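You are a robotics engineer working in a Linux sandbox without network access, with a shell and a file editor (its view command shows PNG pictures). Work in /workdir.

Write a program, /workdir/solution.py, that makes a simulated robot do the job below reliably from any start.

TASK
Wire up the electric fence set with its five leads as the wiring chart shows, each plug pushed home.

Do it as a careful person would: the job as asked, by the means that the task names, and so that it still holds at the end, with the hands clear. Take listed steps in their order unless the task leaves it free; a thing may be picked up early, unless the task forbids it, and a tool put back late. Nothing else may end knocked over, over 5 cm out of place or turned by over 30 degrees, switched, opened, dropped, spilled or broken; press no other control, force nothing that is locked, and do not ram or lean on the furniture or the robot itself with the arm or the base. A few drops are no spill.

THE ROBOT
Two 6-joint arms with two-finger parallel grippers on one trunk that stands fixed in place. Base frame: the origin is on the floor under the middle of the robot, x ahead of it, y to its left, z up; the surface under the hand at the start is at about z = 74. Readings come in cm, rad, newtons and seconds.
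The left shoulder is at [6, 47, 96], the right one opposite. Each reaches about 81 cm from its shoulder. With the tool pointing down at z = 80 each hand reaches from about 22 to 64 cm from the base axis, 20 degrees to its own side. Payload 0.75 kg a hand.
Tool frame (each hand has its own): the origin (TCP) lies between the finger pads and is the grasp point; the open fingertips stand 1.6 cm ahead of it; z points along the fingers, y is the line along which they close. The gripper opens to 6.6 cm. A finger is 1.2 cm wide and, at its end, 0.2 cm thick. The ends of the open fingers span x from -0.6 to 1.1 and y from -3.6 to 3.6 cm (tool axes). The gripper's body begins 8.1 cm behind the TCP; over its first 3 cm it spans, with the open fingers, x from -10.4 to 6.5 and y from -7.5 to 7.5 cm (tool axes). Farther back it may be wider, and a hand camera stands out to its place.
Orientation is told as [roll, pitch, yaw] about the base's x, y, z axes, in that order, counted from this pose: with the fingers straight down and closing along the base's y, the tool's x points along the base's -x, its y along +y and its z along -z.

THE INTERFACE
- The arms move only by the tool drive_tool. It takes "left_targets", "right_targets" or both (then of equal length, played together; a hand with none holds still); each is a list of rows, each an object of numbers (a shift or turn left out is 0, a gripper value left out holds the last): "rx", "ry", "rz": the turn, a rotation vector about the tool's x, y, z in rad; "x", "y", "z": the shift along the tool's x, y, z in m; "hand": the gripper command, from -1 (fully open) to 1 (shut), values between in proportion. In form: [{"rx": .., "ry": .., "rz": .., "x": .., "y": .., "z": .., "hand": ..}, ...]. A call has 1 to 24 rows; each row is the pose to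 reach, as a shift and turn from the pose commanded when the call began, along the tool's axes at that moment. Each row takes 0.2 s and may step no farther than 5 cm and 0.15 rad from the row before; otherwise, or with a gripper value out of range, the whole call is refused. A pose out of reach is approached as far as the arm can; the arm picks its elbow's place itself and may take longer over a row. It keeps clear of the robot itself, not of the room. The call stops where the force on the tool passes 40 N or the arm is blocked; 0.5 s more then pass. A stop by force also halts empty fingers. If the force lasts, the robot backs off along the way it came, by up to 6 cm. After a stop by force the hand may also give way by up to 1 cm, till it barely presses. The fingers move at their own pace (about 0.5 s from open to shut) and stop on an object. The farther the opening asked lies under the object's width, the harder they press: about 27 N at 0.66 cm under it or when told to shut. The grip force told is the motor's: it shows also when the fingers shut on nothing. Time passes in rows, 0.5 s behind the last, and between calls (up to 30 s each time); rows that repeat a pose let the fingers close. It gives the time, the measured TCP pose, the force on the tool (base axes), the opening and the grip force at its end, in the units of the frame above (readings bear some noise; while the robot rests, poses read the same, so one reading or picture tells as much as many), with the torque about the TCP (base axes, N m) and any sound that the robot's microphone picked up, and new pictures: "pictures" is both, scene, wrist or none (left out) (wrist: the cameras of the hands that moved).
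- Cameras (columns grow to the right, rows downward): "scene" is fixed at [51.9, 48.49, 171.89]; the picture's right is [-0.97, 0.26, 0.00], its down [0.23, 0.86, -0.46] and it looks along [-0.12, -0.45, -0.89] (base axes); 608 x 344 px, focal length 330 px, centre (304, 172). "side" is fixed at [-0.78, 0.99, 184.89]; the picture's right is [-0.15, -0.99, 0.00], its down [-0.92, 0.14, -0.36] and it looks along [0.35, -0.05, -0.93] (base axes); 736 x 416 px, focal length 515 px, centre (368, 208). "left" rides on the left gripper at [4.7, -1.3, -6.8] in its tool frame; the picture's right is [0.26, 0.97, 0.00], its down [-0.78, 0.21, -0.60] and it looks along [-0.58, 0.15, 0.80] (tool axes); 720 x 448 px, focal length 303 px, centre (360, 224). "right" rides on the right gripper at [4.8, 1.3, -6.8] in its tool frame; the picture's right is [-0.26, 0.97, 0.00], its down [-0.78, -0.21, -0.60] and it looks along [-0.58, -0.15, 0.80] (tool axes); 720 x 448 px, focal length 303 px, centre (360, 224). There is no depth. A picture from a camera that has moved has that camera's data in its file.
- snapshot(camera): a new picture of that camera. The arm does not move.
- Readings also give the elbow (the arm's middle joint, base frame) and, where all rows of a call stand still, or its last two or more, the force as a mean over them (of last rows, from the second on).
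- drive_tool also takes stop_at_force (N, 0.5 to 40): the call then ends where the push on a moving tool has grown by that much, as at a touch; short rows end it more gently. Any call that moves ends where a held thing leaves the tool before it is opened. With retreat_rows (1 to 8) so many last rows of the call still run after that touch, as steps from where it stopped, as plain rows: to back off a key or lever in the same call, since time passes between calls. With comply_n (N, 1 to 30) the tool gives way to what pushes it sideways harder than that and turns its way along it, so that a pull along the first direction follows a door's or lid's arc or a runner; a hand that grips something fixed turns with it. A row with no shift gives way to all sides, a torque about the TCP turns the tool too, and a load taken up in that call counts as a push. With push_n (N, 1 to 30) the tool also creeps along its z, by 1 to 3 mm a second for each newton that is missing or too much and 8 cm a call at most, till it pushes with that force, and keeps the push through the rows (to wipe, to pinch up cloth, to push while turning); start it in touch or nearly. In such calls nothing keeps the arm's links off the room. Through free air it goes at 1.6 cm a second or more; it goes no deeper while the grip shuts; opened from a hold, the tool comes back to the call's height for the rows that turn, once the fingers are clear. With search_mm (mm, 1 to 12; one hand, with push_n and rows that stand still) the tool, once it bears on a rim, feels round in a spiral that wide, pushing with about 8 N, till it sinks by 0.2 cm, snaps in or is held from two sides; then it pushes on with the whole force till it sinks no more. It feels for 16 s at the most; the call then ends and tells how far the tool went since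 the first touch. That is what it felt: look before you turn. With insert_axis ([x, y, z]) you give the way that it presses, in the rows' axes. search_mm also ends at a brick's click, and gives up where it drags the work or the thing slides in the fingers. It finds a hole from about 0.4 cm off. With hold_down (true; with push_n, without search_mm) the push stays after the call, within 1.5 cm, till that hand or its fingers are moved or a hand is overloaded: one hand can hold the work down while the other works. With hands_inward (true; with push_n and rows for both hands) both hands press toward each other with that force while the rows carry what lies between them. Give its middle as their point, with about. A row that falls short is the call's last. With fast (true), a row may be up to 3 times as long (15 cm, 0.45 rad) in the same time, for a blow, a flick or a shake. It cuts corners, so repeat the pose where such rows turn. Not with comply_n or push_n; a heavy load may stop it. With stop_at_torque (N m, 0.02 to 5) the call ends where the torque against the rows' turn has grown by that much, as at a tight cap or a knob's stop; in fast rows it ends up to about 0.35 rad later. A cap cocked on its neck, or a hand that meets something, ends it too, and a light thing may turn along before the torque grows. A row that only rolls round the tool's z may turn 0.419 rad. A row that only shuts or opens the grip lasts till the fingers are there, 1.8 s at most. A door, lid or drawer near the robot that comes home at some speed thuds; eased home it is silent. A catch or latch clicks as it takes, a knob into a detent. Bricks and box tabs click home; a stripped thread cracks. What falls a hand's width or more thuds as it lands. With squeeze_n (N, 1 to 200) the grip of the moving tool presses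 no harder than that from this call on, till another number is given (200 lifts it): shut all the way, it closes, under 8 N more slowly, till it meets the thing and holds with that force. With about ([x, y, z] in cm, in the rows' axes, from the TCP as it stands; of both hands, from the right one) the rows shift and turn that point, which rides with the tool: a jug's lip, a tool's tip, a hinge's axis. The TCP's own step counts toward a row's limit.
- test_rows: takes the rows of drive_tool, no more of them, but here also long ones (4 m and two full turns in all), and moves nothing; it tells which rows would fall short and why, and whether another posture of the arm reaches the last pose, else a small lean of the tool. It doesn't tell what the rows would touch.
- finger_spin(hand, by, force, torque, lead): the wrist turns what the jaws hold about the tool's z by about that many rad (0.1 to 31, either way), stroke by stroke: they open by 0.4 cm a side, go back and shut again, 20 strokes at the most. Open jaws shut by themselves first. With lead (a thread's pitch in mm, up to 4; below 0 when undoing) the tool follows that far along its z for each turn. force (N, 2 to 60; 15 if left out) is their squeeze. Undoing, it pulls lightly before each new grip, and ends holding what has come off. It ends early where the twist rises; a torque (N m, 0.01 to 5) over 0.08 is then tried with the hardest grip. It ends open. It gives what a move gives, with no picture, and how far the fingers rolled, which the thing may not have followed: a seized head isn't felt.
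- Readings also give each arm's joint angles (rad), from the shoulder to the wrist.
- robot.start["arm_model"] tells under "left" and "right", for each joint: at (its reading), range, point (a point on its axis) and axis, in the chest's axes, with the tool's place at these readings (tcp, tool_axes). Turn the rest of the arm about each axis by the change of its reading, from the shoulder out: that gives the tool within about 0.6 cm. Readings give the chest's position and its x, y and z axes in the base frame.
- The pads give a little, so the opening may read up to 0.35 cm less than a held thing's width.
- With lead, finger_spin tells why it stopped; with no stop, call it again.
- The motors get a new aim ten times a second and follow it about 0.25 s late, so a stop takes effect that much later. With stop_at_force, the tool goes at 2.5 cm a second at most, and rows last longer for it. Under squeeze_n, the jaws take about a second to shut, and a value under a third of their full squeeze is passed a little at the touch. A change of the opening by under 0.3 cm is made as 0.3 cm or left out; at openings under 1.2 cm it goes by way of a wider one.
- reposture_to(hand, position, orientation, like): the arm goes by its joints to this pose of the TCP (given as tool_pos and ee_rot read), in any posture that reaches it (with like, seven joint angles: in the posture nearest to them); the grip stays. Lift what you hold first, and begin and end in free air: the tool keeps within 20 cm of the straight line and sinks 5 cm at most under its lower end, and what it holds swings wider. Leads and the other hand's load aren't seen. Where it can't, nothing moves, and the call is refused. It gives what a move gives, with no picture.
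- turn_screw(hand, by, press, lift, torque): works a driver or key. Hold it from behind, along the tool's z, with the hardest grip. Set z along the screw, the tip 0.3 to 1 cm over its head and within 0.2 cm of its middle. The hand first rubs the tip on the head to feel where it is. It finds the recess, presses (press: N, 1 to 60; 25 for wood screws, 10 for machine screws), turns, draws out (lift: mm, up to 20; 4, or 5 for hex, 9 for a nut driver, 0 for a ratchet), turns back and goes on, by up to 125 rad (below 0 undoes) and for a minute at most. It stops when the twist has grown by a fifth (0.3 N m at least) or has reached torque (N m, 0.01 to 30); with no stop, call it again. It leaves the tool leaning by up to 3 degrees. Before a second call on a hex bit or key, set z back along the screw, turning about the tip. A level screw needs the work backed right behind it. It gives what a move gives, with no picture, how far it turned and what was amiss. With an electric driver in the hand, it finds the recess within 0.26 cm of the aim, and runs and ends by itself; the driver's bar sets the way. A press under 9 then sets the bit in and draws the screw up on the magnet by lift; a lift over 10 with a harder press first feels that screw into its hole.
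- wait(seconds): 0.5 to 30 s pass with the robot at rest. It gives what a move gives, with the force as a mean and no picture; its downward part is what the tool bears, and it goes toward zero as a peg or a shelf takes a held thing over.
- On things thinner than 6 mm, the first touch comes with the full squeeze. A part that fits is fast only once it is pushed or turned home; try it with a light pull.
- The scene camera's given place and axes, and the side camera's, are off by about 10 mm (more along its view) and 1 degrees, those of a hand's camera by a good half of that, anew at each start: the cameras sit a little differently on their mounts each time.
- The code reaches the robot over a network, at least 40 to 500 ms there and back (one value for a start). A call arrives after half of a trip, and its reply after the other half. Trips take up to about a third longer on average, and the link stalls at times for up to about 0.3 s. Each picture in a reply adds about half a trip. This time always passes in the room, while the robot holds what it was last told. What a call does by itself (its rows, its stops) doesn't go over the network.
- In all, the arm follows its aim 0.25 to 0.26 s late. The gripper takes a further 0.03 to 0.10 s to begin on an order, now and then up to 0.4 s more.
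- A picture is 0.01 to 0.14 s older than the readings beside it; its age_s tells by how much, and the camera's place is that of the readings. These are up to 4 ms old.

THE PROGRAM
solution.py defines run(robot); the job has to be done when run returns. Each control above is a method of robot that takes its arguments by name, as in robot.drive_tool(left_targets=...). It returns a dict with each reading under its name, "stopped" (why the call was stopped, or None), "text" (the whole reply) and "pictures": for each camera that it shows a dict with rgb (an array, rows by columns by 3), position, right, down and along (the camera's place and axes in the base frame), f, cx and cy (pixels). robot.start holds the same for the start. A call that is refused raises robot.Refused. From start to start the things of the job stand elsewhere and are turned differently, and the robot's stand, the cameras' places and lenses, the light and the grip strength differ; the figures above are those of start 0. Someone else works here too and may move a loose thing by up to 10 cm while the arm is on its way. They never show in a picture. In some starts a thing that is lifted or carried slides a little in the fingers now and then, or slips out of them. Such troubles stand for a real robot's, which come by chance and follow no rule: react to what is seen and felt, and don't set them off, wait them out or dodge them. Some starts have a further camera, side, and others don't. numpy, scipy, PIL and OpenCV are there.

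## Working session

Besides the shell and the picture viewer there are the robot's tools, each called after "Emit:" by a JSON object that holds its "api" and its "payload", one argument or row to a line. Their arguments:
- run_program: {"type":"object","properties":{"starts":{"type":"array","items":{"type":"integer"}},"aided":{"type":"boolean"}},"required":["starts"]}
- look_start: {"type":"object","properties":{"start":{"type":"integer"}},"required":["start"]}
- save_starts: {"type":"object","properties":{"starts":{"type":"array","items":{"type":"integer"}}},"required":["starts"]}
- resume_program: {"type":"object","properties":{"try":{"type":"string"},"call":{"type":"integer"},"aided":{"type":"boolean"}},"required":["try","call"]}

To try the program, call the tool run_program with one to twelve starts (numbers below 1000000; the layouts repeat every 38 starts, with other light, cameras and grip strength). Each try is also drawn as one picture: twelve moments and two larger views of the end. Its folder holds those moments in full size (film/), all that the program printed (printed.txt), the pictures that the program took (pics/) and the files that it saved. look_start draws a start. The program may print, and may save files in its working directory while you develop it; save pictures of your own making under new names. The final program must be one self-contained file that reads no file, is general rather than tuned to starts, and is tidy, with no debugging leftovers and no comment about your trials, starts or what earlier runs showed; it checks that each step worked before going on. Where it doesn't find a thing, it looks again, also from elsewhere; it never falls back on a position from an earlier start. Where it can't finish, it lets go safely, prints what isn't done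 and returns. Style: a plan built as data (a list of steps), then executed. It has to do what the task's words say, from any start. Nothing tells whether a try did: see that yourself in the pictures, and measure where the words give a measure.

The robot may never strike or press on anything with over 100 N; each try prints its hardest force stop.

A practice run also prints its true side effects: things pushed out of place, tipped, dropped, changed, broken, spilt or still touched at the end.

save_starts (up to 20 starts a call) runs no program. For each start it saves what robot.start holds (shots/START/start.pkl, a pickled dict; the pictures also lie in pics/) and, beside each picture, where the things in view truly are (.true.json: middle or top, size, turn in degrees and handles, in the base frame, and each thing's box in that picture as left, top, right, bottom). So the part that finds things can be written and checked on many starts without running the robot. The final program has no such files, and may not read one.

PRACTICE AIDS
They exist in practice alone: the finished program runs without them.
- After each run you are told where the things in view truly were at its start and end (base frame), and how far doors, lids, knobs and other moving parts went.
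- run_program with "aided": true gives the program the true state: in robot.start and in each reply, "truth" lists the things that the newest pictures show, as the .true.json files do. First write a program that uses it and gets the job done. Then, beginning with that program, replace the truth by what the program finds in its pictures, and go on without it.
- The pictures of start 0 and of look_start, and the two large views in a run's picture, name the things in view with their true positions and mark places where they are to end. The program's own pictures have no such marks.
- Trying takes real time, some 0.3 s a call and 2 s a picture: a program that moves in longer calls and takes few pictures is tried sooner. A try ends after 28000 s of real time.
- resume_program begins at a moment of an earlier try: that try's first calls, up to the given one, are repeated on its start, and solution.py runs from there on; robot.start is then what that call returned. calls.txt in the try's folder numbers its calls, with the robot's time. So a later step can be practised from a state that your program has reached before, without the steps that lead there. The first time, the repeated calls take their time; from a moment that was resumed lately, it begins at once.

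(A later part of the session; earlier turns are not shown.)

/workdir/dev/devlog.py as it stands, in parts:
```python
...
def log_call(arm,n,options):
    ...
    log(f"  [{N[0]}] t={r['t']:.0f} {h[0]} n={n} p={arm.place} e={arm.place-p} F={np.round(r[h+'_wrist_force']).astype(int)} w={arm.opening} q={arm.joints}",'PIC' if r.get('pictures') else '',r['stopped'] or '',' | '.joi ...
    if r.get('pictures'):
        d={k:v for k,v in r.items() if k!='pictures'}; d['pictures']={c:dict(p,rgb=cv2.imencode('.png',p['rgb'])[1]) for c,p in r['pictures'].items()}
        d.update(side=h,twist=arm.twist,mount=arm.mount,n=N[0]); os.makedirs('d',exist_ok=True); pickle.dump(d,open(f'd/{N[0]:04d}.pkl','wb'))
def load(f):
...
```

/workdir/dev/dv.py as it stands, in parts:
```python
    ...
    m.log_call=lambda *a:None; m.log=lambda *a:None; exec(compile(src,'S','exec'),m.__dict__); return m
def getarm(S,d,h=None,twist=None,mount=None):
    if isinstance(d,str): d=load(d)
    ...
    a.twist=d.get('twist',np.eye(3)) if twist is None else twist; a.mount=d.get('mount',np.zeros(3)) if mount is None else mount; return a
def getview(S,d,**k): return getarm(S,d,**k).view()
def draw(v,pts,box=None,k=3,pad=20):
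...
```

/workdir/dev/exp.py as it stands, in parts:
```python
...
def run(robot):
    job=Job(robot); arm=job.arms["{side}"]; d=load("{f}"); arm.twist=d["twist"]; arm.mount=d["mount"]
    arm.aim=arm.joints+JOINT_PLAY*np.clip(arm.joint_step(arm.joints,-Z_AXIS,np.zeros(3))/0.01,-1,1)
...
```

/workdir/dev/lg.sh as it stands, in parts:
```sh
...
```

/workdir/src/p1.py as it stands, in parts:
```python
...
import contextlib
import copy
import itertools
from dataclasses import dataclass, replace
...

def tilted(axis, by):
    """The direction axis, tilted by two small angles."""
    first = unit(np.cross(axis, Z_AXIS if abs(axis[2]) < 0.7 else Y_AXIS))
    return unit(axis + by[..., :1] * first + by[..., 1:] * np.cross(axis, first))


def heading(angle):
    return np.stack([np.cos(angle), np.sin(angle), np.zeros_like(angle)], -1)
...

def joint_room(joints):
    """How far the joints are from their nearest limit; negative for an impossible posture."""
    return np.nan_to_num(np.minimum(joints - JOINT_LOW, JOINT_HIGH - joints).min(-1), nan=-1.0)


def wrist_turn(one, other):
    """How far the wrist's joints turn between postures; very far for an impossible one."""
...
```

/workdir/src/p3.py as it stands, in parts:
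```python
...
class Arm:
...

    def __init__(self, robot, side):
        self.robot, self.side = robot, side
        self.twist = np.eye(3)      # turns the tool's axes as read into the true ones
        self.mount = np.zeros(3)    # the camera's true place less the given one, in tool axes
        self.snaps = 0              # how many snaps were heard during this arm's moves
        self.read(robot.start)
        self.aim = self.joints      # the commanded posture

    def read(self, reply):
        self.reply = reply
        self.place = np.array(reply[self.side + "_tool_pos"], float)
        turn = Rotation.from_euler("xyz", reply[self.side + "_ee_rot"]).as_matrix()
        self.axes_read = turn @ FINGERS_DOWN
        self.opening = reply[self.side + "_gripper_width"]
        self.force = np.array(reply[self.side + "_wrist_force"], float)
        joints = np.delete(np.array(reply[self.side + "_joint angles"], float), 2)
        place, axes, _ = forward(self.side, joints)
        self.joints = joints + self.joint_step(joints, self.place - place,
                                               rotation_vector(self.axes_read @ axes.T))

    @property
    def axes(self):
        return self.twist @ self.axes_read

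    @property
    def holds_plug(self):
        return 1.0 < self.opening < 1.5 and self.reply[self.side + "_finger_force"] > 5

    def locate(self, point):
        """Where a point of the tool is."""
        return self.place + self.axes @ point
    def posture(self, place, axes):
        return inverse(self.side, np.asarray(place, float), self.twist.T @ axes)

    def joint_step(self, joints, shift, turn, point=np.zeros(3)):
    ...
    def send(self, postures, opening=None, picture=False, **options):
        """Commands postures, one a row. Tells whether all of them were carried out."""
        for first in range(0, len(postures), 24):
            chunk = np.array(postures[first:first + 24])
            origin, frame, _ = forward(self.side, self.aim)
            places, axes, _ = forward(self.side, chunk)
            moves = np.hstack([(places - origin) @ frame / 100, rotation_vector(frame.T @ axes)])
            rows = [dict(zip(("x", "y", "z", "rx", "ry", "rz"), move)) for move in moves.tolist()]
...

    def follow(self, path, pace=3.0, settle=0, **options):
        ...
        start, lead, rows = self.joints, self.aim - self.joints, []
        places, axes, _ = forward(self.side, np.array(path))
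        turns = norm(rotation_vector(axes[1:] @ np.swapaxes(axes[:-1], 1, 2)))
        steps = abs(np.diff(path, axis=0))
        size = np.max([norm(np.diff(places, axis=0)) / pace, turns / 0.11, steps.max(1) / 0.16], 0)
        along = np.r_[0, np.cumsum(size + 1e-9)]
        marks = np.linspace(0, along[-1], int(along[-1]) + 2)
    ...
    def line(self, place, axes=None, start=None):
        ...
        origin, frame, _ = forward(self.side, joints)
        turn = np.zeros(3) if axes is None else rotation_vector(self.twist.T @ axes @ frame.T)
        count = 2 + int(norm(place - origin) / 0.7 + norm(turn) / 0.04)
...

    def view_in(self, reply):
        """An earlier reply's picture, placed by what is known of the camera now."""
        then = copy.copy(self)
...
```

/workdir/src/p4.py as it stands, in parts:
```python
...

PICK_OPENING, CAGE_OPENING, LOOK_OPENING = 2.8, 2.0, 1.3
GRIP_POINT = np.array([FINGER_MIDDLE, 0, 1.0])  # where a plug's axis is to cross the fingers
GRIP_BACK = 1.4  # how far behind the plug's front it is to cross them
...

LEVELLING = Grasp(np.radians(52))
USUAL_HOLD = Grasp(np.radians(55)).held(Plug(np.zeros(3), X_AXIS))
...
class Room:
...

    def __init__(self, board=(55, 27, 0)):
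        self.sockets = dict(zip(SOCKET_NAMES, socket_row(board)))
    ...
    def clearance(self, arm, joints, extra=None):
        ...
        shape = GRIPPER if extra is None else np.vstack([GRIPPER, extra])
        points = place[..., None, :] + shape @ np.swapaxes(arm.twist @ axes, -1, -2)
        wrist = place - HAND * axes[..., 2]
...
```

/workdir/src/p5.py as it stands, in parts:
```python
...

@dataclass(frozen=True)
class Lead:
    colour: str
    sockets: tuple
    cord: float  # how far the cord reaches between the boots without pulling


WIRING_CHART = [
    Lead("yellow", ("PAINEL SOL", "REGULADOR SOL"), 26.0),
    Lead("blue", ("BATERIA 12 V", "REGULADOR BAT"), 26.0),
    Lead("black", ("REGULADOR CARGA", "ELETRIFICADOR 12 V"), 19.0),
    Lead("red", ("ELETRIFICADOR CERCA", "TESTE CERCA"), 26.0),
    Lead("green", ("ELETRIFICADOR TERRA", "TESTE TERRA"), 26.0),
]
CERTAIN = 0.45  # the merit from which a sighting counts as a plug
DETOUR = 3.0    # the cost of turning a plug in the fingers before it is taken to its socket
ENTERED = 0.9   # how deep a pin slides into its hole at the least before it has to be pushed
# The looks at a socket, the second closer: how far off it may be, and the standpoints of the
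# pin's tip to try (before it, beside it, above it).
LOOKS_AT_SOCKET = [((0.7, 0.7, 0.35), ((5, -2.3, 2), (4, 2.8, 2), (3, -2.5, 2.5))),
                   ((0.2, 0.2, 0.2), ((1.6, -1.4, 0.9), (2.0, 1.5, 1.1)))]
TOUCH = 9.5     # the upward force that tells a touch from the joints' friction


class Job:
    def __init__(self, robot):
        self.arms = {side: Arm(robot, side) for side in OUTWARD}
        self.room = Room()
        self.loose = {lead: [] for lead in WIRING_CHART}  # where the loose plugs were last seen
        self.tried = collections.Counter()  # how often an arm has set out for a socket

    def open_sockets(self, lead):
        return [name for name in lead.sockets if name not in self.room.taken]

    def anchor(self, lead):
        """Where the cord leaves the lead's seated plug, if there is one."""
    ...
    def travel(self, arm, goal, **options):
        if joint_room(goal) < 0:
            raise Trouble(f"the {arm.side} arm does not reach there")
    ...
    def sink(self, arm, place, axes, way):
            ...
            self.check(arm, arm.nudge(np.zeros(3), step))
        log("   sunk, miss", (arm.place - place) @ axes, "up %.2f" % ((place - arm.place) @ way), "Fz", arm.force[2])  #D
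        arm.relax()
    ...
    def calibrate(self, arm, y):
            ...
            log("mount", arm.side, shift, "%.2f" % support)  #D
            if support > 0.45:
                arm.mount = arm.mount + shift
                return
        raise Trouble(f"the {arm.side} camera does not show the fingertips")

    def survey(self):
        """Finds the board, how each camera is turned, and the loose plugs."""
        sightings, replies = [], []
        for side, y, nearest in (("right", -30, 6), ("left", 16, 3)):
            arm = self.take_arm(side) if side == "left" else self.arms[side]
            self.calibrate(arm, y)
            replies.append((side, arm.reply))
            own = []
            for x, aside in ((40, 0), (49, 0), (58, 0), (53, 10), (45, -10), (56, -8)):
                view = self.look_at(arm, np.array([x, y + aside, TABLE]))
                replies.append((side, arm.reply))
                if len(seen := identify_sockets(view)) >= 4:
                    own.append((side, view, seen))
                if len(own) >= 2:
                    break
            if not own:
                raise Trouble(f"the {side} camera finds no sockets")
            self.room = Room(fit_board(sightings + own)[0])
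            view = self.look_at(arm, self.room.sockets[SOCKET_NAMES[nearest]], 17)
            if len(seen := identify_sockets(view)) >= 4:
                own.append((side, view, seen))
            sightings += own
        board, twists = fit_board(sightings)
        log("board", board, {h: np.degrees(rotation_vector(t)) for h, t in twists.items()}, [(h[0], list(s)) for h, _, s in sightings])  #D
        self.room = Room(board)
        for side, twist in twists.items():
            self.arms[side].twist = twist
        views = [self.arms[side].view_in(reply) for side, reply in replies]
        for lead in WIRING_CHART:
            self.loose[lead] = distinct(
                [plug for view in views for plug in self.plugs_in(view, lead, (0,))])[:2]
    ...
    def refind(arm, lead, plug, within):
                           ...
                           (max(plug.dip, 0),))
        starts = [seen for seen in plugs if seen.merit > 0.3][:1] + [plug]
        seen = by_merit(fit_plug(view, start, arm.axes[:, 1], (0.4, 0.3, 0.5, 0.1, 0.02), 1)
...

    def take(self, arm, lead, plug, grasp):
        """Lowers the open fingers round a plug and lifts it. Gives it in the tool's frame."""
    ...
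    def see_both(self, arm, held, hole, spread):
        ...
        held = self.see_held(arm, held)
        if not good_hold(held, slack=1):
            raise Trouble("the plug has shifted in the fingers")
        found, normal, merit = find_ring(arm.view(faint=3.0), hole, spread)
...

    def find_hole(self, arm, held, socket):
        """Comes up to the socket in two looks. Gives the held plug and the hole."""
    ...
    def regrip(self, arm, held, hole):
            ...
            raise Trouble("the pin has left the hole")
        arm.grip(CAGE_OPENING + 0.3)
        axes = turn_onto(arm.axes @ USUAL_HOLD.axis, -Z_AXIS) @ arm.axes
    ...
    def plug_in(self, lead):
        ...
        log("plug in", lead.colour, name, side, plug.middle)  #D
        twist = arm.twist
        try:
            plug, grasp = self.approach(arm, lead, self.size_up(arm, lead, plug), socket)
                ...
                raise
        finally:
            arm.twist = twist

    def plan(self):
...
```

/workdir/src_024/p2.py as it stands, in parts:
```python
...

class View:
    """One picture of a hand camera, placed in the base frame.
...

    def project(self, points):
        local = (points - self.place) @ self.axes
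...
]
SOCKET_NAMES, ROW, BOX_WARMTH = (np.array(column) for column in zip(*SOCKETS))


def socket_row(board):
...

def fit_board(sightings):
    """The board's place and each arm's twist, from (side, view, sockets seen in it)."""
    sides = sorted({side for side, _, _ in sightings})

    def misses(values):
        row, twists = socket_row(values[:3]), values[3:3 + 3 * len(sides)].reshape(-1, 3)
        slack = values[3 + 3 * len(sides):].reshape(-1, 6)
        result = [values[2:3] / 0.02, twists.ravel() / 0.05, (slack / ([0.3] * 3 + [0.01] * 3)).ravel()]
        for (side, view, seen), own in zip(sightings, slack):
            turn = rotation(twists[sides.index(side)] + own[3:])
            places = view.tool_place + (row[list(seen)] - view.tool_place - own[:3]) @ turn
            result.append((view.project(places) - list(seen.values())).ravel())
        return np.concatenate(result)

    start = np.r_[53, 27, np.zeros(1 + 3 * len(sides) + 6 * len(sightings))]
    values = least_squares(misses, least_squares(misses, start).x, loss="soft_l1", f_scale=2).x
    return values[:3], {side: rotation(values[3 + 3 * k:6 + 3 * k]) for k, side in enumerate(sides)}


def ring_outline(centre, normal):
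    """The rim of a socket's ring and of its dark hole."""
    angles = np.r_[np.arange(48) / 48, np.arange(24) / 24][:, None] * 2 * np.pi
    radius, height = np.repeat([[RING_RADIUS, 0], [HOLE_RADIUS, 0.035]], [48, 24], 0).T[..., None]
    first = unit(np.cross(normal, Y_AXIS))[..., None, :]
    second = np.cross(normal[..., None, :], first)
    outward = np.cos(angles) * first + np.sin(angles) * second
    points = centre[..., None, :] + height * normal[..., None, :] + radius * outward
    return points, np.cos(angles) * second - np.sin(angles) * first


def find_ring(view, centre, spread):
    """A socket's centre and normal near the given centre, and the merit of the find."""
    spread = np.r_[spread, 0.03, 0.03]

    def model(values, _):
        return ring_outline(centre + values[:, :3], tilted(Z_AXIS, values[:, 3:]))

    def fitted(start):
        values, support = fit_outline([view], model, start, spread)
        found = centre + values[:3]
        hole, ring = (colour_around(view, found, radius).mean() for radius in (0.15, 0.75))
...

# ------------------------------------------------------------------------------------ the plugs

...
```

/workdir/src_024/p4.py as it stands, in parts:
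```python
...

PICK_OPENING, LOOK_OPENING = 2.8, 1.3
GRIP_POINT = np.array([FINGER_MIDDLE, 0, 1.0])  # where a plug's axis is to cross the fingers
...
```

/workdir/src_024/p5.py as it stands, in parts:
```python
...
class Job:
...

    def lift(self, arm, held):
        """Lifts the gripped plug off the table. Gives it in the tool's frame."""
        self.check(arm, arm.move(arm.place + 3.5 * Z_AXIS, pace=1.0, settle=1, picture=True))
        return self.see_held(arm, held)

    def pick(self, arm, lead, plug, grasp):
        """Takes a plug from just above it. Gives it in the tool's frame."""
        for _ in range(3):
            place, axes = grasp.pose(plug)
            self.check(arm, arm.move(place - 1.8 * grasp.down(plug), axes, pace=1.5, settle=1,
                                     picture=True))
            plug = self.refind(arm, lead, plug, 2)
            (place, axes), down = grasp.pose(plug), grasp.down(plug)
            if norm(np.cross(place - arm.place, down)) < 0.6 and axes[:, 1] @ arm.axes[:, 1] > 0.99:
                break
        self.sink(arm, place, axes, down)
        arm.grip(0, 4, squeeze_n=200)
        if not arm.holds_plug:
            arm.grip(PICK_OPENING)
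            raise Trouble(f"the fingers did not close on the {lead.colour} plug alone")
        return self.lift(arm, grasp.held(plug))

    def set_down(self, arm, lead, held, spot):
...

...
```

```bash
cd /workdir; for r in runs/029_*; do awk '/^grasp/{g=$0} /sunk/{s=$0; k=1} /^   held/{if(k){print substr(g,1,18), s, substr($0,index($0,"back"),45)}; k=0}' $r/log.txt | head -14; done | sed 's/   sunk, miss//' | cut -c1-150 | sort -k2,2 | awk 'NR%2==0'
```

```text
grasp [ 80. -10.]   [-0.01 -0.06  0.04] up -0.04 Fz 2.8 back 1.48 depth 0.92 angle 88.3 skew 1.3 tip 
grasp [ 80. -15.]   [-0.06  0.07 -0.1 ] up 0.09 Fz 11.7 back 1.41 depth 1.18 angle 87.2 skew 0.4 tip 
grasp [ 90. -10.]   [ 0.07 -0.09 -0.01] up 0.01 Fz 2.6 back 1.35 depth 1.32 angle 90.6 skew -0.6 tip
grasp [ 90. -15.]   [-0.01  0.03 -0.14] up 0.10 Fz 16.5 back 1.84 depth 1.22 angle 53.6 skew 1.8 tip 
grasp [ 90. -15.]   [-0.02  0.21 -0.33] up 0.33 Fz 13.0 back 1.55 depth 1.18 angle 100.8 skew 0.6 tip
grasp [100.   0.]   [ 0.01  0.08 -0.25] up 0.20 Fz 16.9 back 1.29 depth 1.38 angle 60.0 skew -0.1 tip
grasp [100.   0.]   [-0.2   0.01 -0.49] up 0.26 Fz 10.7 back 2.43 depth 1.34 angle 59.8 skew -0.8 tip
grasp [100.  -5.]   [ 0.    0.   -0.27] up 0.21 Fz 15.7 back 1.94 depth 1.29 angle 52.5 skew -1.1 tip
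grasp [100. -10.]   [-0.04  0.09 -0.02] up 0.02 Fz 2.3 back 1.61 depth 1.41 angle 101.3 skew -0.8 ti
grasp [110.   0.]   [ 0.02  0.03 -0.08] up 0.08 Fz 10.0 back 1.67 depth 1.41 angle 47.2 skew 0.7 tip 
grasp [110.   0.]   [-0.17  0.08 -0.07] up 0.12 Fz 11.3 back 1.64 depth 0.96 angle 118.0 skew -0.4 ti
grasp [110.   5.]   [-0.38  0.29 -0.35] up 0.04 Fz 2.3 back 2.21 depth 1.17 angle 58.6 skew 0.1 tip 
grasp [110.  10.]   [-0.01 -0.06 -0.04] up 0.04 Fz 1.7 back 1.46 depth 1.35 angle 106.8 skew 0.7 tip
grasp [120.   0.]   [ 0.05  0.02 -0.01] up -0.01 Fz 2.3 back 1.51 depth 1.14 angle 117.2 skew 1.7 tip
grasp [120.   0.]   [ 0.21 -0.04 -0.01] up -0.10 Fz -1.4 back 1.07 depth 1.07 angle 118.9 skew 1.8 tip
grasp [120.   0.]   [ 0.47 -0.15 -0.38] up 0.59 Fz 10.7 back 1.50 depth 1.51 angle 51.4 skew 0.6 tip 
grasp [120.   0.]   [-0.09  0.06 -0.12] up 0.04 Fz 8.3 back 1.63 depth 1.07 angle 52.6 skew 1.2 tip 
grasp [55.  0.] co  [ 0.03  0.12 -0.13] up 0.12 Fz 11.9 back 1.29 depth 1.18 angle 53.7 skew -0.1 tip
grasp [55.  0.] co  [ 0.1  -0.09 -0.14] up 0.17 Fz 15.6 back 1.21 depth 1.31 angle 55.2 skew 1.4 tip 
grasp [55.  0.] co  [ 0.13 -0.08  0.04] up 0.04 Fz 0.6 back 1.13 depth 1.26 angle 55.1 skew -0.4 tip
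grasp [55.  0.] co  [ 0.15  0.18 -0.12] up 0.18 Fz 10.8 back 1.17 depth 1.21 angle 55.4 skew -1.0 tip
grasp [55.  0.] co  [ 0.3  -0.08 -0.22] up 0.35 Fz 11.2 back 1.19 depth 1.23 angle 56.0 skew 0.3 tip 
grasp [55.  0.] co  [-0.03  0.1  -0.02] up -0.00 Fz 6.7 back 1.21 depth 1.22 angle 55.3 skew 0.5 tip 
grasp [55.  5.] co  [ 0.09 -0.   -0.05] up 0.09 Fz 11.6 back 1.26 depth 1.24 angle 54.9 skew 0.1 tip 
grasp [55. 45.] co  [ 0.15  0.   -0.16] up 0.22 Fz 12.0 back 2.14 depth 0.86 angle 41.3 skew 1.3 tip 
grasp [60.  0.] co  [ 0.06  0.02 -0.07] up 0.09 Fz 9.6 back 1.35 depth 1.19 angle 60.7 skew -0.0 tip
grasp [60.  0.] co  [ 0.13  0.1  -0.16] up 0.21 Fz 11.2 back 1.17 depth 1.30 angle 60.9 skew 0.6 tip 
grasp [60.  0.] co  [ 0.23 -0.23 -0.52] up 0.56 Fz 13.1 back 1.08 depth 1.91 angle 62.5 skew -4.4 tip
grasp [60.  5.] co  [-0.08 -0.   -0.08] up 0.03 Fz 5.5 back 1.35 depth 1.27 angle 62.0 skew -0.4 tip
grasp [60. -5.] co  [ 0.    0.03 -0.04] up 0.03 Fz 3.9 back 1.28 depth 1.28 angle 61.9 skew -0.4 tip
grasp [60. -5.] co  [ 0.04  0.1  -0.09] up 0.10 Fz 11.0 back 1.37 depth 1.28 angle 57.3 skew 0.8 tip 
grasp [60. -5.] co  [ 0.18  0.16 -0.12] up 0.19 Fz 13.9 back 1.03 depth 1.44 angle 60.0 skew -0.1 tip
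grasp [60. 10.] co  [ 0.    0.04 -0.01] up 0.01 Fz 2.4 back 2.26 depth 1.30 angle 46.4 skew 1.2 tip 
grasp [60. 10.] co  [ 0.14 -0.08 -0.05] up 0.13 Fz 10.7 back 2.12 depth 1.98 angle 56.2 skew -2.4 tip
grasp [60. 10.] co  [-0.09  0.09 -0.02] up -0.03 Fz 2.8 back 1.84 depth 1.00 angle 60.3 skew 0.1 tip 
grasp [60. 30.] co  [ 0. -0. -0.] up 0.00 Fz 2.7 back 1.42 depth 1.10 angle 60.0 skew -0.0 tip
grasp [80.  0.] co  [ 0.05  0.06 -0.04] up 0.04 Fz 10.7 back 1.30 depth 1.05 angle 83.8 skew 1.0 tip 
grasp [80.  0.] co  [ 0.11 -0.02  0.18] up -0.07 Fz 9.5 back 1.88 depth 1.24 angle 54.8 skew -1.0 tip
grasp [80.  0.] co  [ 0.33 -0.21 -0.47] up 0.58 Fz 10.9 back 2.57 depth -0.49 angle 41.5 skew 1.4 tip
grasp [80.  0.] co  [-0.01 -0.06  0.01] up -0.01 Fz 2.2 back 1.24 depth 1.42 angle 93.6 skew 0.0 tip 
grasp [80.  0.] co  [-0.04  0.06 -0.  ] up -0.00 Fz 2.0 back 1.45 depth 1.02 angle 84.0 skew 0.0 tip 
grasp [80.  0.] co  [-0.06 -0.01 -0.05] up 0.04 Fz 1.8 back 1.25 depth 1.15 angle 77.8 skew 0.6 tip 
grasp [80.  0.] co  [-0.06 -0.16 -0.49] up 0.35 Fz 15.5 back 1.28 depth 1.42 angle 51.5 skew -0.2 tip
grasp [80.  0.] co  [-0.09 -0.25 -0.2 ] up 0.10 Fz 11.6 back 1.21 depth 2.00 angle 56.3 skew 1.2 tip 
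grasp [80.  0.] co  [-0.11 -0.13 -0.34] up 0.20 Fz 15.6 back 1.65 depth 1.26 angle 53.3 skew 0.5 tip 
grasp [80.  0.] co  [-0.15 -0.08 -0.23] up 0.20 Fz 13.9 back 1.59 depth 1.19 angle 83.2 skew 0.1 tip 
grasp [80.  0.] co  [-0.21 -0.01 -0.26] up 0.07 Fz 9.8 back 1.81 depth 1.22 angle 54.5 skew 0.7 tip 
grasp [80.  5.] co  [-0.01 -0.06  0.03] up -0.03 Fz 2.5 back 1.36 depth 1.06 angle 84.9 skew 0.8 tip 
grasp [80. 10.] co  [-0.07  0.03 -0.13] up 0.06 Fz 12.6 back 1.58 depth 1.03 angle 53.1 skew -1.3 tip
grasp [90.  0.] co  [ 0.   -0.    0.09] up -0.09 Fz 5.3 back 1.40 depth 0.91 angle 92.5 skew -0.0 tip
grasp [90.  0.] co  [ 0.31 -0.1   0.08] up 0.12 Fz 12.8 back 1.45 depth 0.79 angle 61.6 skew 0.8 tip 
grasp [90.  0.] co  [-0.1  -0.05  0.04] up -0.04 Fz 9.3 back 1.49 depth 1.01 angle 90.8 skew -0.8 tip
grasp [90.  5.] co  [ 0.03 -0.07 -0.02] up 0.02 Fz 4.2 back 1.33 depth 1.14 angle 91.9 skew 1.3 tip 
grasp [90.  5.] co  [ 0.22 -0.11 -0.28] up 0.35 Fz 12.5 back 2.50 depth 1.16 angle 45.4 skew -0.6 tip
grasp [90.  5.] co  [-0.06 -0.05 -0.42] up 0.42 Fz 14.6 back 1.54 depth 1.30 angle 99.9 skew 1.2 tip 
grasp [90. 10.] co  [ 0.06 -0.03 -0.02] up 0.02 Fz 1.6 back 1.23 depth 1.19 angle 85.2 skew 0.7 tip 
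```

```bash
cd /workdir; grep -n "def level" -A28 src_024/p5.py; grep -n "def set_down" -A16 src_024/p5.py; dev/lg.sh 029_start2 50 64 210;
```

```text
308:    def level(self, arm, lead, held, socket):
309-        """Brings the held plug to a good hold for plugging in."""
310-        used = []
311-        while not good_hold(held):
312-            if len(used) == 2:
313-                raise Trouble(f"the {lead.colour} plug does not sit well in the fingers")
314-            spot = self.choose_spot(arm, lead, socket, used)
315-            used.append(spot.front)
316-            self.set_down(arm, lead, held, spot)
317-            arm.grip(0, 3, squeeze_n=200)
318-            held = self.lift(arm, LEVELLING.held(spot))
319-        return held
320-
321-    def stand_upright(self, arm, lead, held, socket):
322-        """Stands the held plug upright and brings it in front of the socket."""
323-        goals, costs = self.room.insertions(arm, held, socket)
324-        costs = costs + 0.25 * wrist_turn(goals, arm.joints)
325-        if costs.min() >= BLOCKED:
326-            raise Trouble("the plug cannot be held upright over its socket")
327-        self.carry(arm, lead, held, goals[costs.argmin()])
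328-
329-    def bring_tip(self, arm, held, place, **options):
330-        axes = turn_onto(arm.axes @ held.axis, -Z_AXIS) @ arm.axes
331-        self.check(arm, arm.move(place - axes @ held.tip, axes, pace=1.0, **options))
332-
333-    def see_both(self, arm, held, hole, spread):
334-        """The held plug and the socket's hole in one picture; None for a hole that is unclear.
335-
336-        The arm's twist is set so that the socket's top is level.
299:    def set_down(self, arm, lead, held, spot):
300-        """Draws the held plug onto the table till it lies flat; it turns in the eased fingers."""
301-        place, axes = LEVELLING.pose(spot)
302-        start = place + 3 * Z_AXIS - 2.5 * spot.axis
303-        self.carry(arm, lead, held, arm.posture(start, axes))
304-        arm.grip(0, 2, squeeze_n=7)
305-        self.check(arm, arm.move(place + 1.0 * Z_AXIS, axes, pace=0.7))
306-        self.sink(arm, place - 0.6 * Z_AXIS, axes, -Z_AXIS)
307-
308-    def level(self, arm, lead, held, socket):
309-        """Brings the held plug to a good hold for plugging in."""
310-        used = []
311-        while not good_hold(held):
312-            if len(used) == 2:
313-                raise Trouble(f"the {lead.colour} plug does not sit well in the fingers")
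314-            spot = self.choose_spot(arm, lead, socket, used)
315-            used.append(spot.front)
  [50] t=97 r n=24 p=[ 39.89 -45.48  79.95] e=[0.47 0.23 0.67] F=[1 1 3] w=2.76 PIC  
   refind [ 41.49 -44.98  74.95] [ 0.55  0.75 -0.37] moved [ 0.66 -0.93  0.5 ] 0.59 2
grasp [55. 10.] cost 2.0
  [51] t=103 r n=24 p=[ 41.05 -46.24  80.62] e=[ 0.26 -0.12  0.55] F=[-5  1  1] w=2.76   
  [52] t=105 r n=9 p=[ 41.35 -46.54  80.81] e=[ 0.25 -0.15  0.54] F=[-6  1  2] w=2.76 PIC  
   refind [ 41.47 -45.    74.75] [-0.46 -0.87 -0.14] moved [-0.02 -0.01 -0.2 ] 0.68 2
grasp [110.   5.] cost 4.7
  [53] t=111 r n=24 p=[ 40.51 -46.43  80.66] e=[-0.06  0.16 -0.28] F=[ 5 -1 -3] w=2.76   
  [54] t=114 r n=9 p=[ 40.29 -46.45  80.63] e=[-0.    0.12 -0.19] F=[ 5 -1 -4] w=2.76 PIC  
   refind [ 41.67 -44.82  74.65] [ 0.53  0.77 -0.36] moved [ 0.2   0.17 -0.1 ] 0.65 2
grasp [55. 10.] cost 2.7
  [55] t=120 r n=24 p=[ 41.11 -46.26  80.19] e=[ 0.04 -0.    0.19] F=[-6  0  2] w=2.76   
  [56] t=122 r n=8 p=[ 41.22 -46.26  80.25] e=[-0.09 -0.01  0.3 ] F=[-5  1  3] w=2.76 PIC  
   refind [ 41.44 -45.01  74.72] [-0.45 -0.89 -0.1 ] moved [-0.22 -0.19  0.07] 0.72 2
  [57] t=125 r n=24 p=[ 41.35 -45.68  79.35] e=[ 0.08 -0.68  1.2 ] F=[ 5  0 -3] w=2.76   right hand out of reach, approached as far as the arm can: row 12 (row 12: joint 6 at its end (1 is at the shoulder); sho
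  [58] t=126 r n=1 p=[ 41.34 -45.67  79.35] e=[-0.01  0.01  0.  ] F=[ 4 -1 -3] w=2.76   
  [59] t=127 r n=3 p=[ 41.32 -45.67  79.35] e=[-0.03  0.01  0.  ] F=[ 5  0 -4] w=2.76   
  [60] t=129 r n=4 p=[ 40.47 -45.97  83.92] e=[-0.35 -0.09 -1.1 ] F=[ 4  1 -4] w=2.76   right hand out of reach, approached as far as the arm can: row 4 (row 4: joint 6 at its end (1 is at the shoulder); short 
TROUBLE in the step 'plug in one end of the green lead': the right arm stopped: out of reach.
  [61] t=134 r n=24 p=[ 34.86 -37.86  99.67] e=[-0.28 -0.21 -0.19] F=[ 2  0 -4] w=1.26   
  [62] t=136 r n=9 p=[ 33.09 -35.09 104.3 ] e=[-0.44 -0.22  0.6 ] F=[-5 -3 -4] w=1.26 PIC  
found green [(([ 41.56, -44.82,  74.58]), ([-0.52, -0.85, -0.02]), (0.9))] expected [([ 41.57, -44.85,  74.5 ])]
   truth [('gre', [50.0, -25.7, 80.5], -83.0, 1), ('gre', [41.0, -45.6, 74.8], 146.0, 81)]
plug in green TESTE TERRA right [ 41.56 -44.82  74.58]
  [63] t=140 r n=10 p=[ 34.82 -36.08  84.09] e=[0.61 0.34 1.  ] F=[2 1 3] w=1.26 PIC  
   size up [ 40.79 -44.03  74.56] [-0.57 -0.82 -0.05] -> [-0.48 -0.87 -0.11] planes 0.84
   sized [ 41.14 -44.36  74.25] [-0.48 -0.87 -0.12] 0.63
   truth [('gre', [50.0, -25.7, 80.5], -83.0, 1), ('gre', [41.0, -45.6, 74.8], 146.0, 81)]
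grasp [110.   5.] cost 4.9
  [64] t=146 r n=24 p=[ 39.71 -45.32  79.79] e=[0.32 0.38 0.54] F=[1 0 2] w=2.76 PIC  
   refind [ 41.31 -45.35  74.78] [-0.49 -0.87 -0.07] moved [ 0.16 -0.99  0.53] 0.55 2
```

```bash
cd /workdir; cp -r src src_029; python - <<'EOF'
import re
def sub(path, old, new, count=1):
    s=open(path).read()
    assert old in s, (path, old[:60])
    open(path,'w').write(s.replace(old,new,count))
p1,p2,p3,p4,p5=[f'src/p{i}.py' for i in range(1,6)]
# ---- p1
sub(p1,'''def tilted(axis, by):
    """The direction axis, tilted by two small angles."""
    first = unit(np.cross(axis, Z_AXIS if abs(axis[2]) < 0.7 else Y_AXIS))
    return unit(axis + by[..., :1] * first + by[..., 1:] * np.cross(axis, first))


''','')
sub(p1,"import copy\n","")
sub(p1,'''def joint_room(joints):
    """How far the joints are from their nearest limit; negative for an impossible posture."""
    return np.nan_to_num(np.minimum(joints - JOINT_LOW, JOINT_HIGH - joints).min(-1), nan=-1.0)


''','''def strides(side, postures):
    """How far the tool shifts and turns from each posture to the next."""
    places, axes, _ = forward(side, np.array(postures))
    turns = rotation_vector(axes[1:] @ np.swapaxes(axes[:-1], 1, 2))
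    return norm(np.diff(places, axis=0)), norm(turns)


''')
# ---- p2
s=open(p2).read()
a=s.index('class View:'); b=s.index('    def project(self')
s=s[:a]+'''@dataclass
class Calibration:
    """The joints' true angles less their readings, and the camera's pose in the tool's frame."""
    offsets: np.ndarray
    camera: np.ndarray
    camera_axes: np.ndarray

    def corrected(self, by):
        """With six more offsets, and the camera turned round the fingertips by three angles."""
        turn, tips = rotation(by[6:]), np.array([FINGER_MIDDLE, 0, FINGER_END])
        return Calibration(self.offsets + by[:6], tips + turn @ (self.camera - tips),
                           turn @ self.camera_axes)


class View:
    """One picture of a hand camera. faint is the gradient at which an edge counts half."""

    def __init__(self, picture, arm, faint):
        self.arm, self.readings, self.opening = arm, arm.readings, arm.opening
        self.focal = picture["f"]
        self.centre = np.array([picture["cx"], picture["cy"]]) - 0.5
        self.image = cv2.GaussianBlur(picture["rgb"].astype(np.float32), (0, 0), 0.7)
        self.size = np.array(self.image.shape[1::-1])
        self.faint, self.edge_maps = faint, {}
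        self.locate(arm.calibration)

    def locate(self, calibration):
        """Places the picture in the base frame."""
        joints = self.readings + calibration.offsets
        self.tool_place, self.tool_axes, _ = forward(self.arm.side, joints)
        self.place = self.tool_place + self.tool_axes @ calibration.camera
        self.axes = self.tool_axes @ calibration.camera_axes
        return self

'''+s[b:]
a=s.index('def fit_board('); b=s.index('# ------------------------------------------------------------------------------------ the plugs')
s=s[:a]+'''def fit_board(sightings):
    """The board's place and each arm's calibration, from views and the sockets seen in them."""
    arms = list(dict.fromkeys(view.arm for view, _ in sightings))
    spread = np.r_[50, 50, 0.02, np.radians([1, 0.6, 0.8, 2.5, 1.5, 2.5, 0.5, 0.5, 0.5] * len(arms))]

    def solution(values):
        return values[:3] + NOMINAL_BOARD, {arm: arm.calibration.corrected(by) for arm, by
                                            in zip(arms, values[3:].reshape(-1, 9))}

    def misses(values):
        board, calibrations = solution(values)
        row = socket_row(board)
        pixels = [view.locate(calibrations[view.arm]).project(row[list(seen)]) - list(seen.values())
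                  for view, seen in sightings]
        return np.r_[values / spread, np.concatenate(pixels).ravel() / 1.2]

    rough = least_squares(misses, np.zeros(len(spread))).x
    fit = least_squares(misses, rough, loss="soft_l1")
    log("   fit: median miss %.2f px, max %.1f" % (np.median(abs(fit.fun[len(spread):])) * 1.2, abs(fit.fun[len(spread):]).max() * 1.2), np.degrees(fit.x[3:]))  #D
    return solution(fit.x)


def ring_outline(centre):
    """The rim of a socket's ring and of its dark hole."""
    angles = np.r_[np.arange(48) / 48, np.arange(24) / 24] * 2 * np.pi
    radius, height = np.repeat([[RING_RADIUS, 0], [HOLE_RADIUS, 0.035]], [48, 24], 0).T[..., None]
    points = centre[..., None, :] + height * Z_AXIS + radius * heading(angles)
    return points, np.broadcast_to(heading(angles + np.pi / 2), points.shape)


def find_ring(view, centre, spread):
    """A socket's centre near the given one, and the merit of the find."""
    def model(shift, _):
        return ring_outline(centre + shift)

    def fitted(start):
        shift, support = fit_outline([view], model, start, spread)
        hole, ring = (colour_around(view, centre + shift, radius).mean() for radius in (0.15, 0.75))
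        log("     ring candidate", centre + shift, "support %.2f dark %.2f" % (support, 1 - hole / (ring + 10)))  #D
        return centre + shift, support * np.clip(2 - 2 * hole / (ring + 10), 0, 1)

    reach = 5 * np.array(spread[:2])
    dots, _ = find_dark_dots(view, centre[2], centre[:2] - reach - 1, centre[:2] + reach + 1)
    starts = [shift for shift in dots - centre if (abs(shift[:2]) < reach).all()][:2]
    starts.append(search_outline([view], model, spread))
    return max(map(fitted, starts), key=lambda result: result[1])


'''+s[b:]
s=s.replace('''SOCKET_NAMES, ROW, BOX_WARMTH = (np.array(column) for column in zip(*SOCKETS))
''','''SOCKET_NAMES, ROW, BOX_WARMTH = (np.array(column) for column in zip(*SOCKETS))
NOMINAL_BOARD = np.array([55.0, 27, 0])  # only for keeping clear of it till it has been seen
''')
open(p2,'w').write(s)
# ---- p3
s=open(p3).read()
a=s.index('    def __init__(self, robot, side):'); b=s.index('    @property\n    def holds_plug')
s=s[:a]+'''    def __init__(self, robot, side):
        self.robot, self.side = robot, side
        self.snaps = 0  # how many snaps were heard during this arm's moves
        self.calibration = Calibration(np.zeros(6), None, None)
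        self.read(robot.start)
        self.aim = self.joints  # the commanded posture
        picture = robot.start["pictures"][side]
        axes = Rotation.from_matrix([picture[way] for way in ("right", "down", "along")]).inv()
        self.calibration.camera = (np.array(picture["position"]) - self.place) @ self.axes
        self.calibration.camera_axes = self.axes.T @ axes.as_matrix()

    def read(self, reply):
        self.reply = reply
        self.opening = reply[self.side + "_gripper_width"]
        self.force = np.array(reply[self.side + "_wrist_force"], float)
        # The tool's pose is told more finely than the joints are.
        joints = np.delete(np.array(reply[self.side + "_joint angles"], float), 2)
        place, axes, _ = forward(self.side, joints)
        turn = Rotation.from_euler("xyz", reply[self.side + "_ee_rot"]).as_matrix()
        self.readings = joints + self.joint_step(joints, reply[self.side + "_tool_pos"] - place,
                                                 rotation_vector(turn @ FINGERS_DOWN @ axes.T))
        self.joints = self.readings + self.calibration.offsets
        self.place, self.axes, _ = forward(self.side, self.joints)

    def adopt(self, calibration):
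        self.aim = self.aim + calibration.offsets - self.calibration.offsets
        self.calibration = calibration
        self.read(self.reply)

'''+s[b:]
s=s.replace('''        return inverse(self.side, np.asarray(place, float), self.twist.T @ axes)
''','''        return inverse(self.side, np.asarray(place, float), axes)

    def leeway(self, joints):
        """How far the joints are from their nearest limit; negative for an impossible posture."""
        joints = joints - self.calibration.offsets
        return np.nan_to_num(np.minimum(joints - JOINT_LOW, JOINT_HIGH - joints).min(-1), nan=-1.0)
''')
s=s.replace('''        for first in range(0, len(postures), 24):
            chunk = np.array(postures[first:first + 24])
            origin, frame, _ = forward(self.side, self.aim)
            places, axes, _ = forward(self.side, chunk)
''','''        postures = [self.aim, *postures]
        shifts, turns = strides(self.side, postures)
        parts = 1 + np.maximum(shifts / 4.6, turns / 0.14).astype(int)
        postures = np.vstack([np.linspace(start, end, count + 1)[1:]
                              for start, end, count in zip(postures, postures[1:], parts)])
        for first in range(0, len(postures), 24):
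            chunk = postures[first:first + 24]
            origin, frame, _ = forward(self.side, self.aim - self.calibration.offsets)
            places, axes, _ = forward(self.side, chunk - self.calibration.offsets)
''')
s=s.replace('''        places, axes, _ = forward(self.side, np.array(path))
        turns = norm(rotation_vector(axes[1:] @ np.swapaxes(axes[:-1], 1, 2)))
        steps = abs(np.diff(path, axis=0))
        size = np.max([norm(np.diff(places, axis=0)) / pace, turns / 0.11, steps.max(1) / 0.16], 0)
''','''        (shifts, turns), steps = strides(self.side, path), abs(np.diff(path, axis=0))
        size = np.max([shifts / pace, turns / 0.11, steps.max(1) / 0.16], 0)
''')
s=s.replace("rotation_vector(self.twist.T @ axes @ frame.T)","rotation_vector(axes @ frame.T)")
a=s.index('\n    def view_in(')
s=s[:a]+'\n\n'
open(p3,'w').write(s)
# ---- p4
s=open(p4).read()
s=s.replace("arm.twist @ axes","axes").replace("joint_room(","arm.leeway(").replace("board=(55, 27, 0)","board=NOMINAL_BOARD")
s=s.replace("PICK_OPENING, CAGE_OPENING, LOOK_OPENING = 2.8, 2.0, 1.3","PICK_OPENING, LOOK_OPENING = 2.8, 1.3")
s=s.replace("[FINGER_MIDDLE, 0, 1.0]","[FINGER_MIDDLE, 0, 1.15]").replace("LEVELLING = Grasp(np.radians(52))","LEVELLING = Grasp(np.radians(51))")
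open(p4,'w').write(s)
# ---- p5
s=open(p5).read()
s=s.replace("joint_room(","arm.leeway(")
s=s.replace("                arm.mount = arm.mount + shift\n","                arm.adopt(replace(arm.calibration, camera=arm.calibration.camera + shift))\n")
s=s.replace('''            if support > 0.45:
                arm.adopt(replace(arm.calibration, camera=arm.calibration.camera + shift))
                return
''','''            if support > 0.45:
                arm.adopt(replace(arm.calibration, camera=arm.calibration.camera + shift))
                return
''')
a=s.index('    def survey(self):'); b=s.index('        for lead in WIRING_CHART:\n            self.loose[lead] = distinct(')
s=s[:a]+'''    def survey(self):
        """Finds the board, the errors of each arm's readings, and the loose plugs."""
        sightings, views = [], []

        def look(target, distance, plane=None):
            views.append(self.look_at(arm, target, distance, plane))
            seen = identify_sockets(views[-1])
            return [(views[-1], seen)] if len(seen) >= 4 else []

        for side, y, near in (("right", -30, (6, 7)), ("left", 16, (3, 2))):
            arm = self.take_arm(side) if side == "left" else self.arms[side]
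            self.calibrate(arm, y)
            views.append(arm.view())
            own = []
            for x, aside in ((40, 0), (49, 0), (58, 0), (53, 10), (45, -10), (56, -8)):
                if len(own) < 2:
                    own += look(np.array([x, y + aside, TABLE]), 38)
            if not own:
                raise Trouble(f"the {side} camera finds no sockets")
            self.room = Room(fit_board(sightings + own)[0])
            sightings += own + look(self.room.sockets[SOCKET_NAMES[near[0]]], 17)
            sightings += look(self.room.sockets[SOCKET_NAMES[near[1]]], 24, X_AXIS)
        board, calibrations = fit_board(sightings)
        log("board", board, [(v.arm.side[0], list(s)) for v, s in sightings])  #D
        self.room = Room(board)
        for arm, calibration in calibrations.items():
            arm.adopt(calibration)
        for view in views:
            view.locate(view.arm.calibration)
'''+s[b:]
s=s.replace("starts = [seen for seen in plugs if seen.merit > 0.3][:1] + [plug]","starts = [seen for seen in plugs if seen.merit > 0.3 and seen.axis @ plug.axis > 0][:1]\n        starts.append(plug)")
a=s.index('    def take(self'); b=s.index('    def stand_upright(')
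s=s[:a]+'''    def lift(self, arm, held):
        self.check(arm, arm.move(arm.place + 3.5 * Z_AXIS, within=1.0, pace=1.0))
        return self.see_held(arm, held)

    def pick(self, arm, lead, plug, grasp):
        """Lines the fingers up with a plug and takes it. Gives it in the tool's frame."""
        for _ in range(3):
            place, axes = grasp.pose(plug)
            self.check(arm, arm.move(place - 1.8 * grasp.down(plug), axes, pace=1.5, settle=1,
                                     picture=True))
            plug = self.refind(arm, lead, plug, 2)
            place, axes = grasp.pose(plug)
            off = norm(np.cross(place - arm.place, grasp.down(plug)))
            if off < 0.6 and axes[:, 1] @ arm.axes[:, 1] > 0.99:
                break
        self.sink(arm, place, axes, grasp.down(plug))
        arm.grip(0, 4)
        if not arm.holds_plug:
            arm.grip(PICK_OPENING)
            raise Trouble(f"the fingers did not close on the {lead.colour} plug alone")
        return self.lift(arm, grasp.held(plug))

    def set_down(self, arm, lead, held, spot):
        """Draws the held plug onto the table till it lies flat; it turns in the eased fingers."""
        place, axes = LEVELLING.pose(spot)
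        self.carry(arm, lead, held, arm.posture(place + 3 * Z_AXIS - 2.5 * spot.axis, axes))
        arm.grip(0, 2, squeeze_n=7)
        self.check(arm, arm.move(place + 1.0 * Z_AXIS, axes, pace=0.7))
        self.sink(arm, place - 0.4 * Z_AXIS, axes, -Z_AXIS)

    def level(self, arm, lead, held, socket):
        """Brings the held plug to a good hold for plugging in."""
        used = []
        while not good_hold(held, slack=len(used) / 2):
            if len(used) == 2:
                raise Trouble(f"the {lead.colour} plug does not sit well in the fingers")
            spot = self.choose_spot(arm, lead, socket, used)
            used.append(spot.front)
            self.set_down(arm, lead, held, spot)
            arm.grip(0, 3, squeeze_n=200)
            held = self.lift(arm, LEVELLING.held(spot))
        return held

'''+s[b:]
a=s.index('    def see_both('); b=s.index('    def find_hole(')
s=s[:a]+'''    def see_both(self, arm, held, hole, spread):
        """The held plug and the socket's hole in one picture; None for a hole that is unclear."""
        held = self.see_held(arm, held)
        if not good_hold(held, slack=1.5):
            raise Trouble("the plug has shifted in the fingers")
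        found, merit = find_ring(arm.view(faint=3.0), hole, spread)
        log("   ring", found, "moved", found - hole, "%.2f" % merit)  #D
        return held, found if merit > 0.42 and norm((found - hole) / spread) < 4.5 else None

'''+s[b:]
s=s.replace('''LOOKS_AT_SOCKET = [((0.7, 0.7, 0.35), ((5, -2.3, 2), (4, 2.8, 2), (3, -2.5, 2.5))),
                   ((0.2, 0.2, 0.2), ((1.6, -1.4, 0.9), (2.0, 1.5, 1.1)))]''','''LOOKS_AT_SOCKET = [((0.4, 0.4, 0.25), ((3.5, 2.6, 1.8), (2, 2.2, 2.2), (4, -2, 2))),
                   ((0.15, 0.15, 0.15), ((1.6, 1.5, 0.9), (1.2, 2.0, 1.3), (2, -1.4, 0.9)))]''')
s=s.replace("        twist = arm.twist\n","").replace("        finally:\n            arm.twist = twist\n","")
s=s.replace("arm.grip(CAGE_OPENING + 0.3)","arm.grip(2.3)")
s=s.replace("good_hold(held, slack=1):\n                    return","good_hold(held, slack=1.5):\n                    return")
open(p5,'w').write(s)
# ---- devlog
s=open('dev/devlog.py').read()
s=s.replace("d.update(side=h,twist=arm.twist,mount=arm.mount,n=N[0])","c=arm.calibration; d.update(side=h,cal=(c.offsets,c.camera,c.camera_axes),n=N[0])")
s=s.replace("    if r.get('pictures'):\n","    with open('tab.txt','a') as f: builtins.print(N[0],int(h=='left'),int('push_n' in options),*np.round(np.r_[arm.joints,arm.aim,r[h+'_wrist_force'],r[h+'_ft_torque']],5),file=f)\n    if r.get('pictures'):\n",1)
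open('dev/devlog.py','w').write(s)
s=open('dev/dv.py').read()
a=s.index('def getarm'); b=s.index('def getview')
s=s[:a]+'''def getarm(S,d,h=None):
    if isinstance(d,str): d=load(d)
    h=h or d['side']; a=S.Arm(types.SimpleNamespace(start=d),h)
    a.adopt(S.Calibration(*d['cal'])); return a
'''+s[b:]
open('dev/dv.py','w').write(s)
s=open('dev/exp.py').read()
s=s.replace('arm.twist=d["twist"]; arm.mount=d["mount"]','arm.adopt(Calibration(*d["cal"]))')
open('dev/exp.py','w').write(s)
EOF
grep -n "twist\|CAGE\|tilted\|joint_room" src/p*.py; python dev/build.py dev p1 p2 p3 p4 p5; python dev/names.py; cat dev/build.py
```

```text
undefined {'builtins', 'log_truth', 'log', 'log_call'}
unused ['*', 'Y_AXIS', '_', '__init__']
long lines 27 of 1511
import sys,re
src=''.join(open(f'/workdir/src/{p}.py').read() for p in sys.argv[2:])
if sys.argv[1]=='final':
    src=''.join(l for l in src.splitlines(True) if not l.rstrip().endswith('#D'))
else:
    src=src.replace('import cv2\n','import cv2\nimport sys; sys.path.insert(0,"/workdir/dev"); from devlog import *; print=log; cv2.setNumThreads(1)\n',1)
    src=src.replace('import itertools\n','import os; os.environ["OPENBLAS_NUM_THREADS"]="1"; import itertools\n',1)
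    src+='''
_run=run
def run(robot):
    try: _run(robot)
    except Exception:
        import traceback; log(traceback.format_exc()); builtins.print('CRASH')
'''
open('/workdir/solution.py','w').write(src.rstrip()+'\n')
```

```bash
cd /workdir; cat > src/x_two.py <<'EOF'


def run(robot):
    job = Job(robot)
    if execute([Step("find the board and the leads", job.survey)]):
        execute(job.plan()[:2], 1)
EOF
python dev/build.py dev p1 p2 p3 p4 p5 x_two
```

```text
(no output)
```

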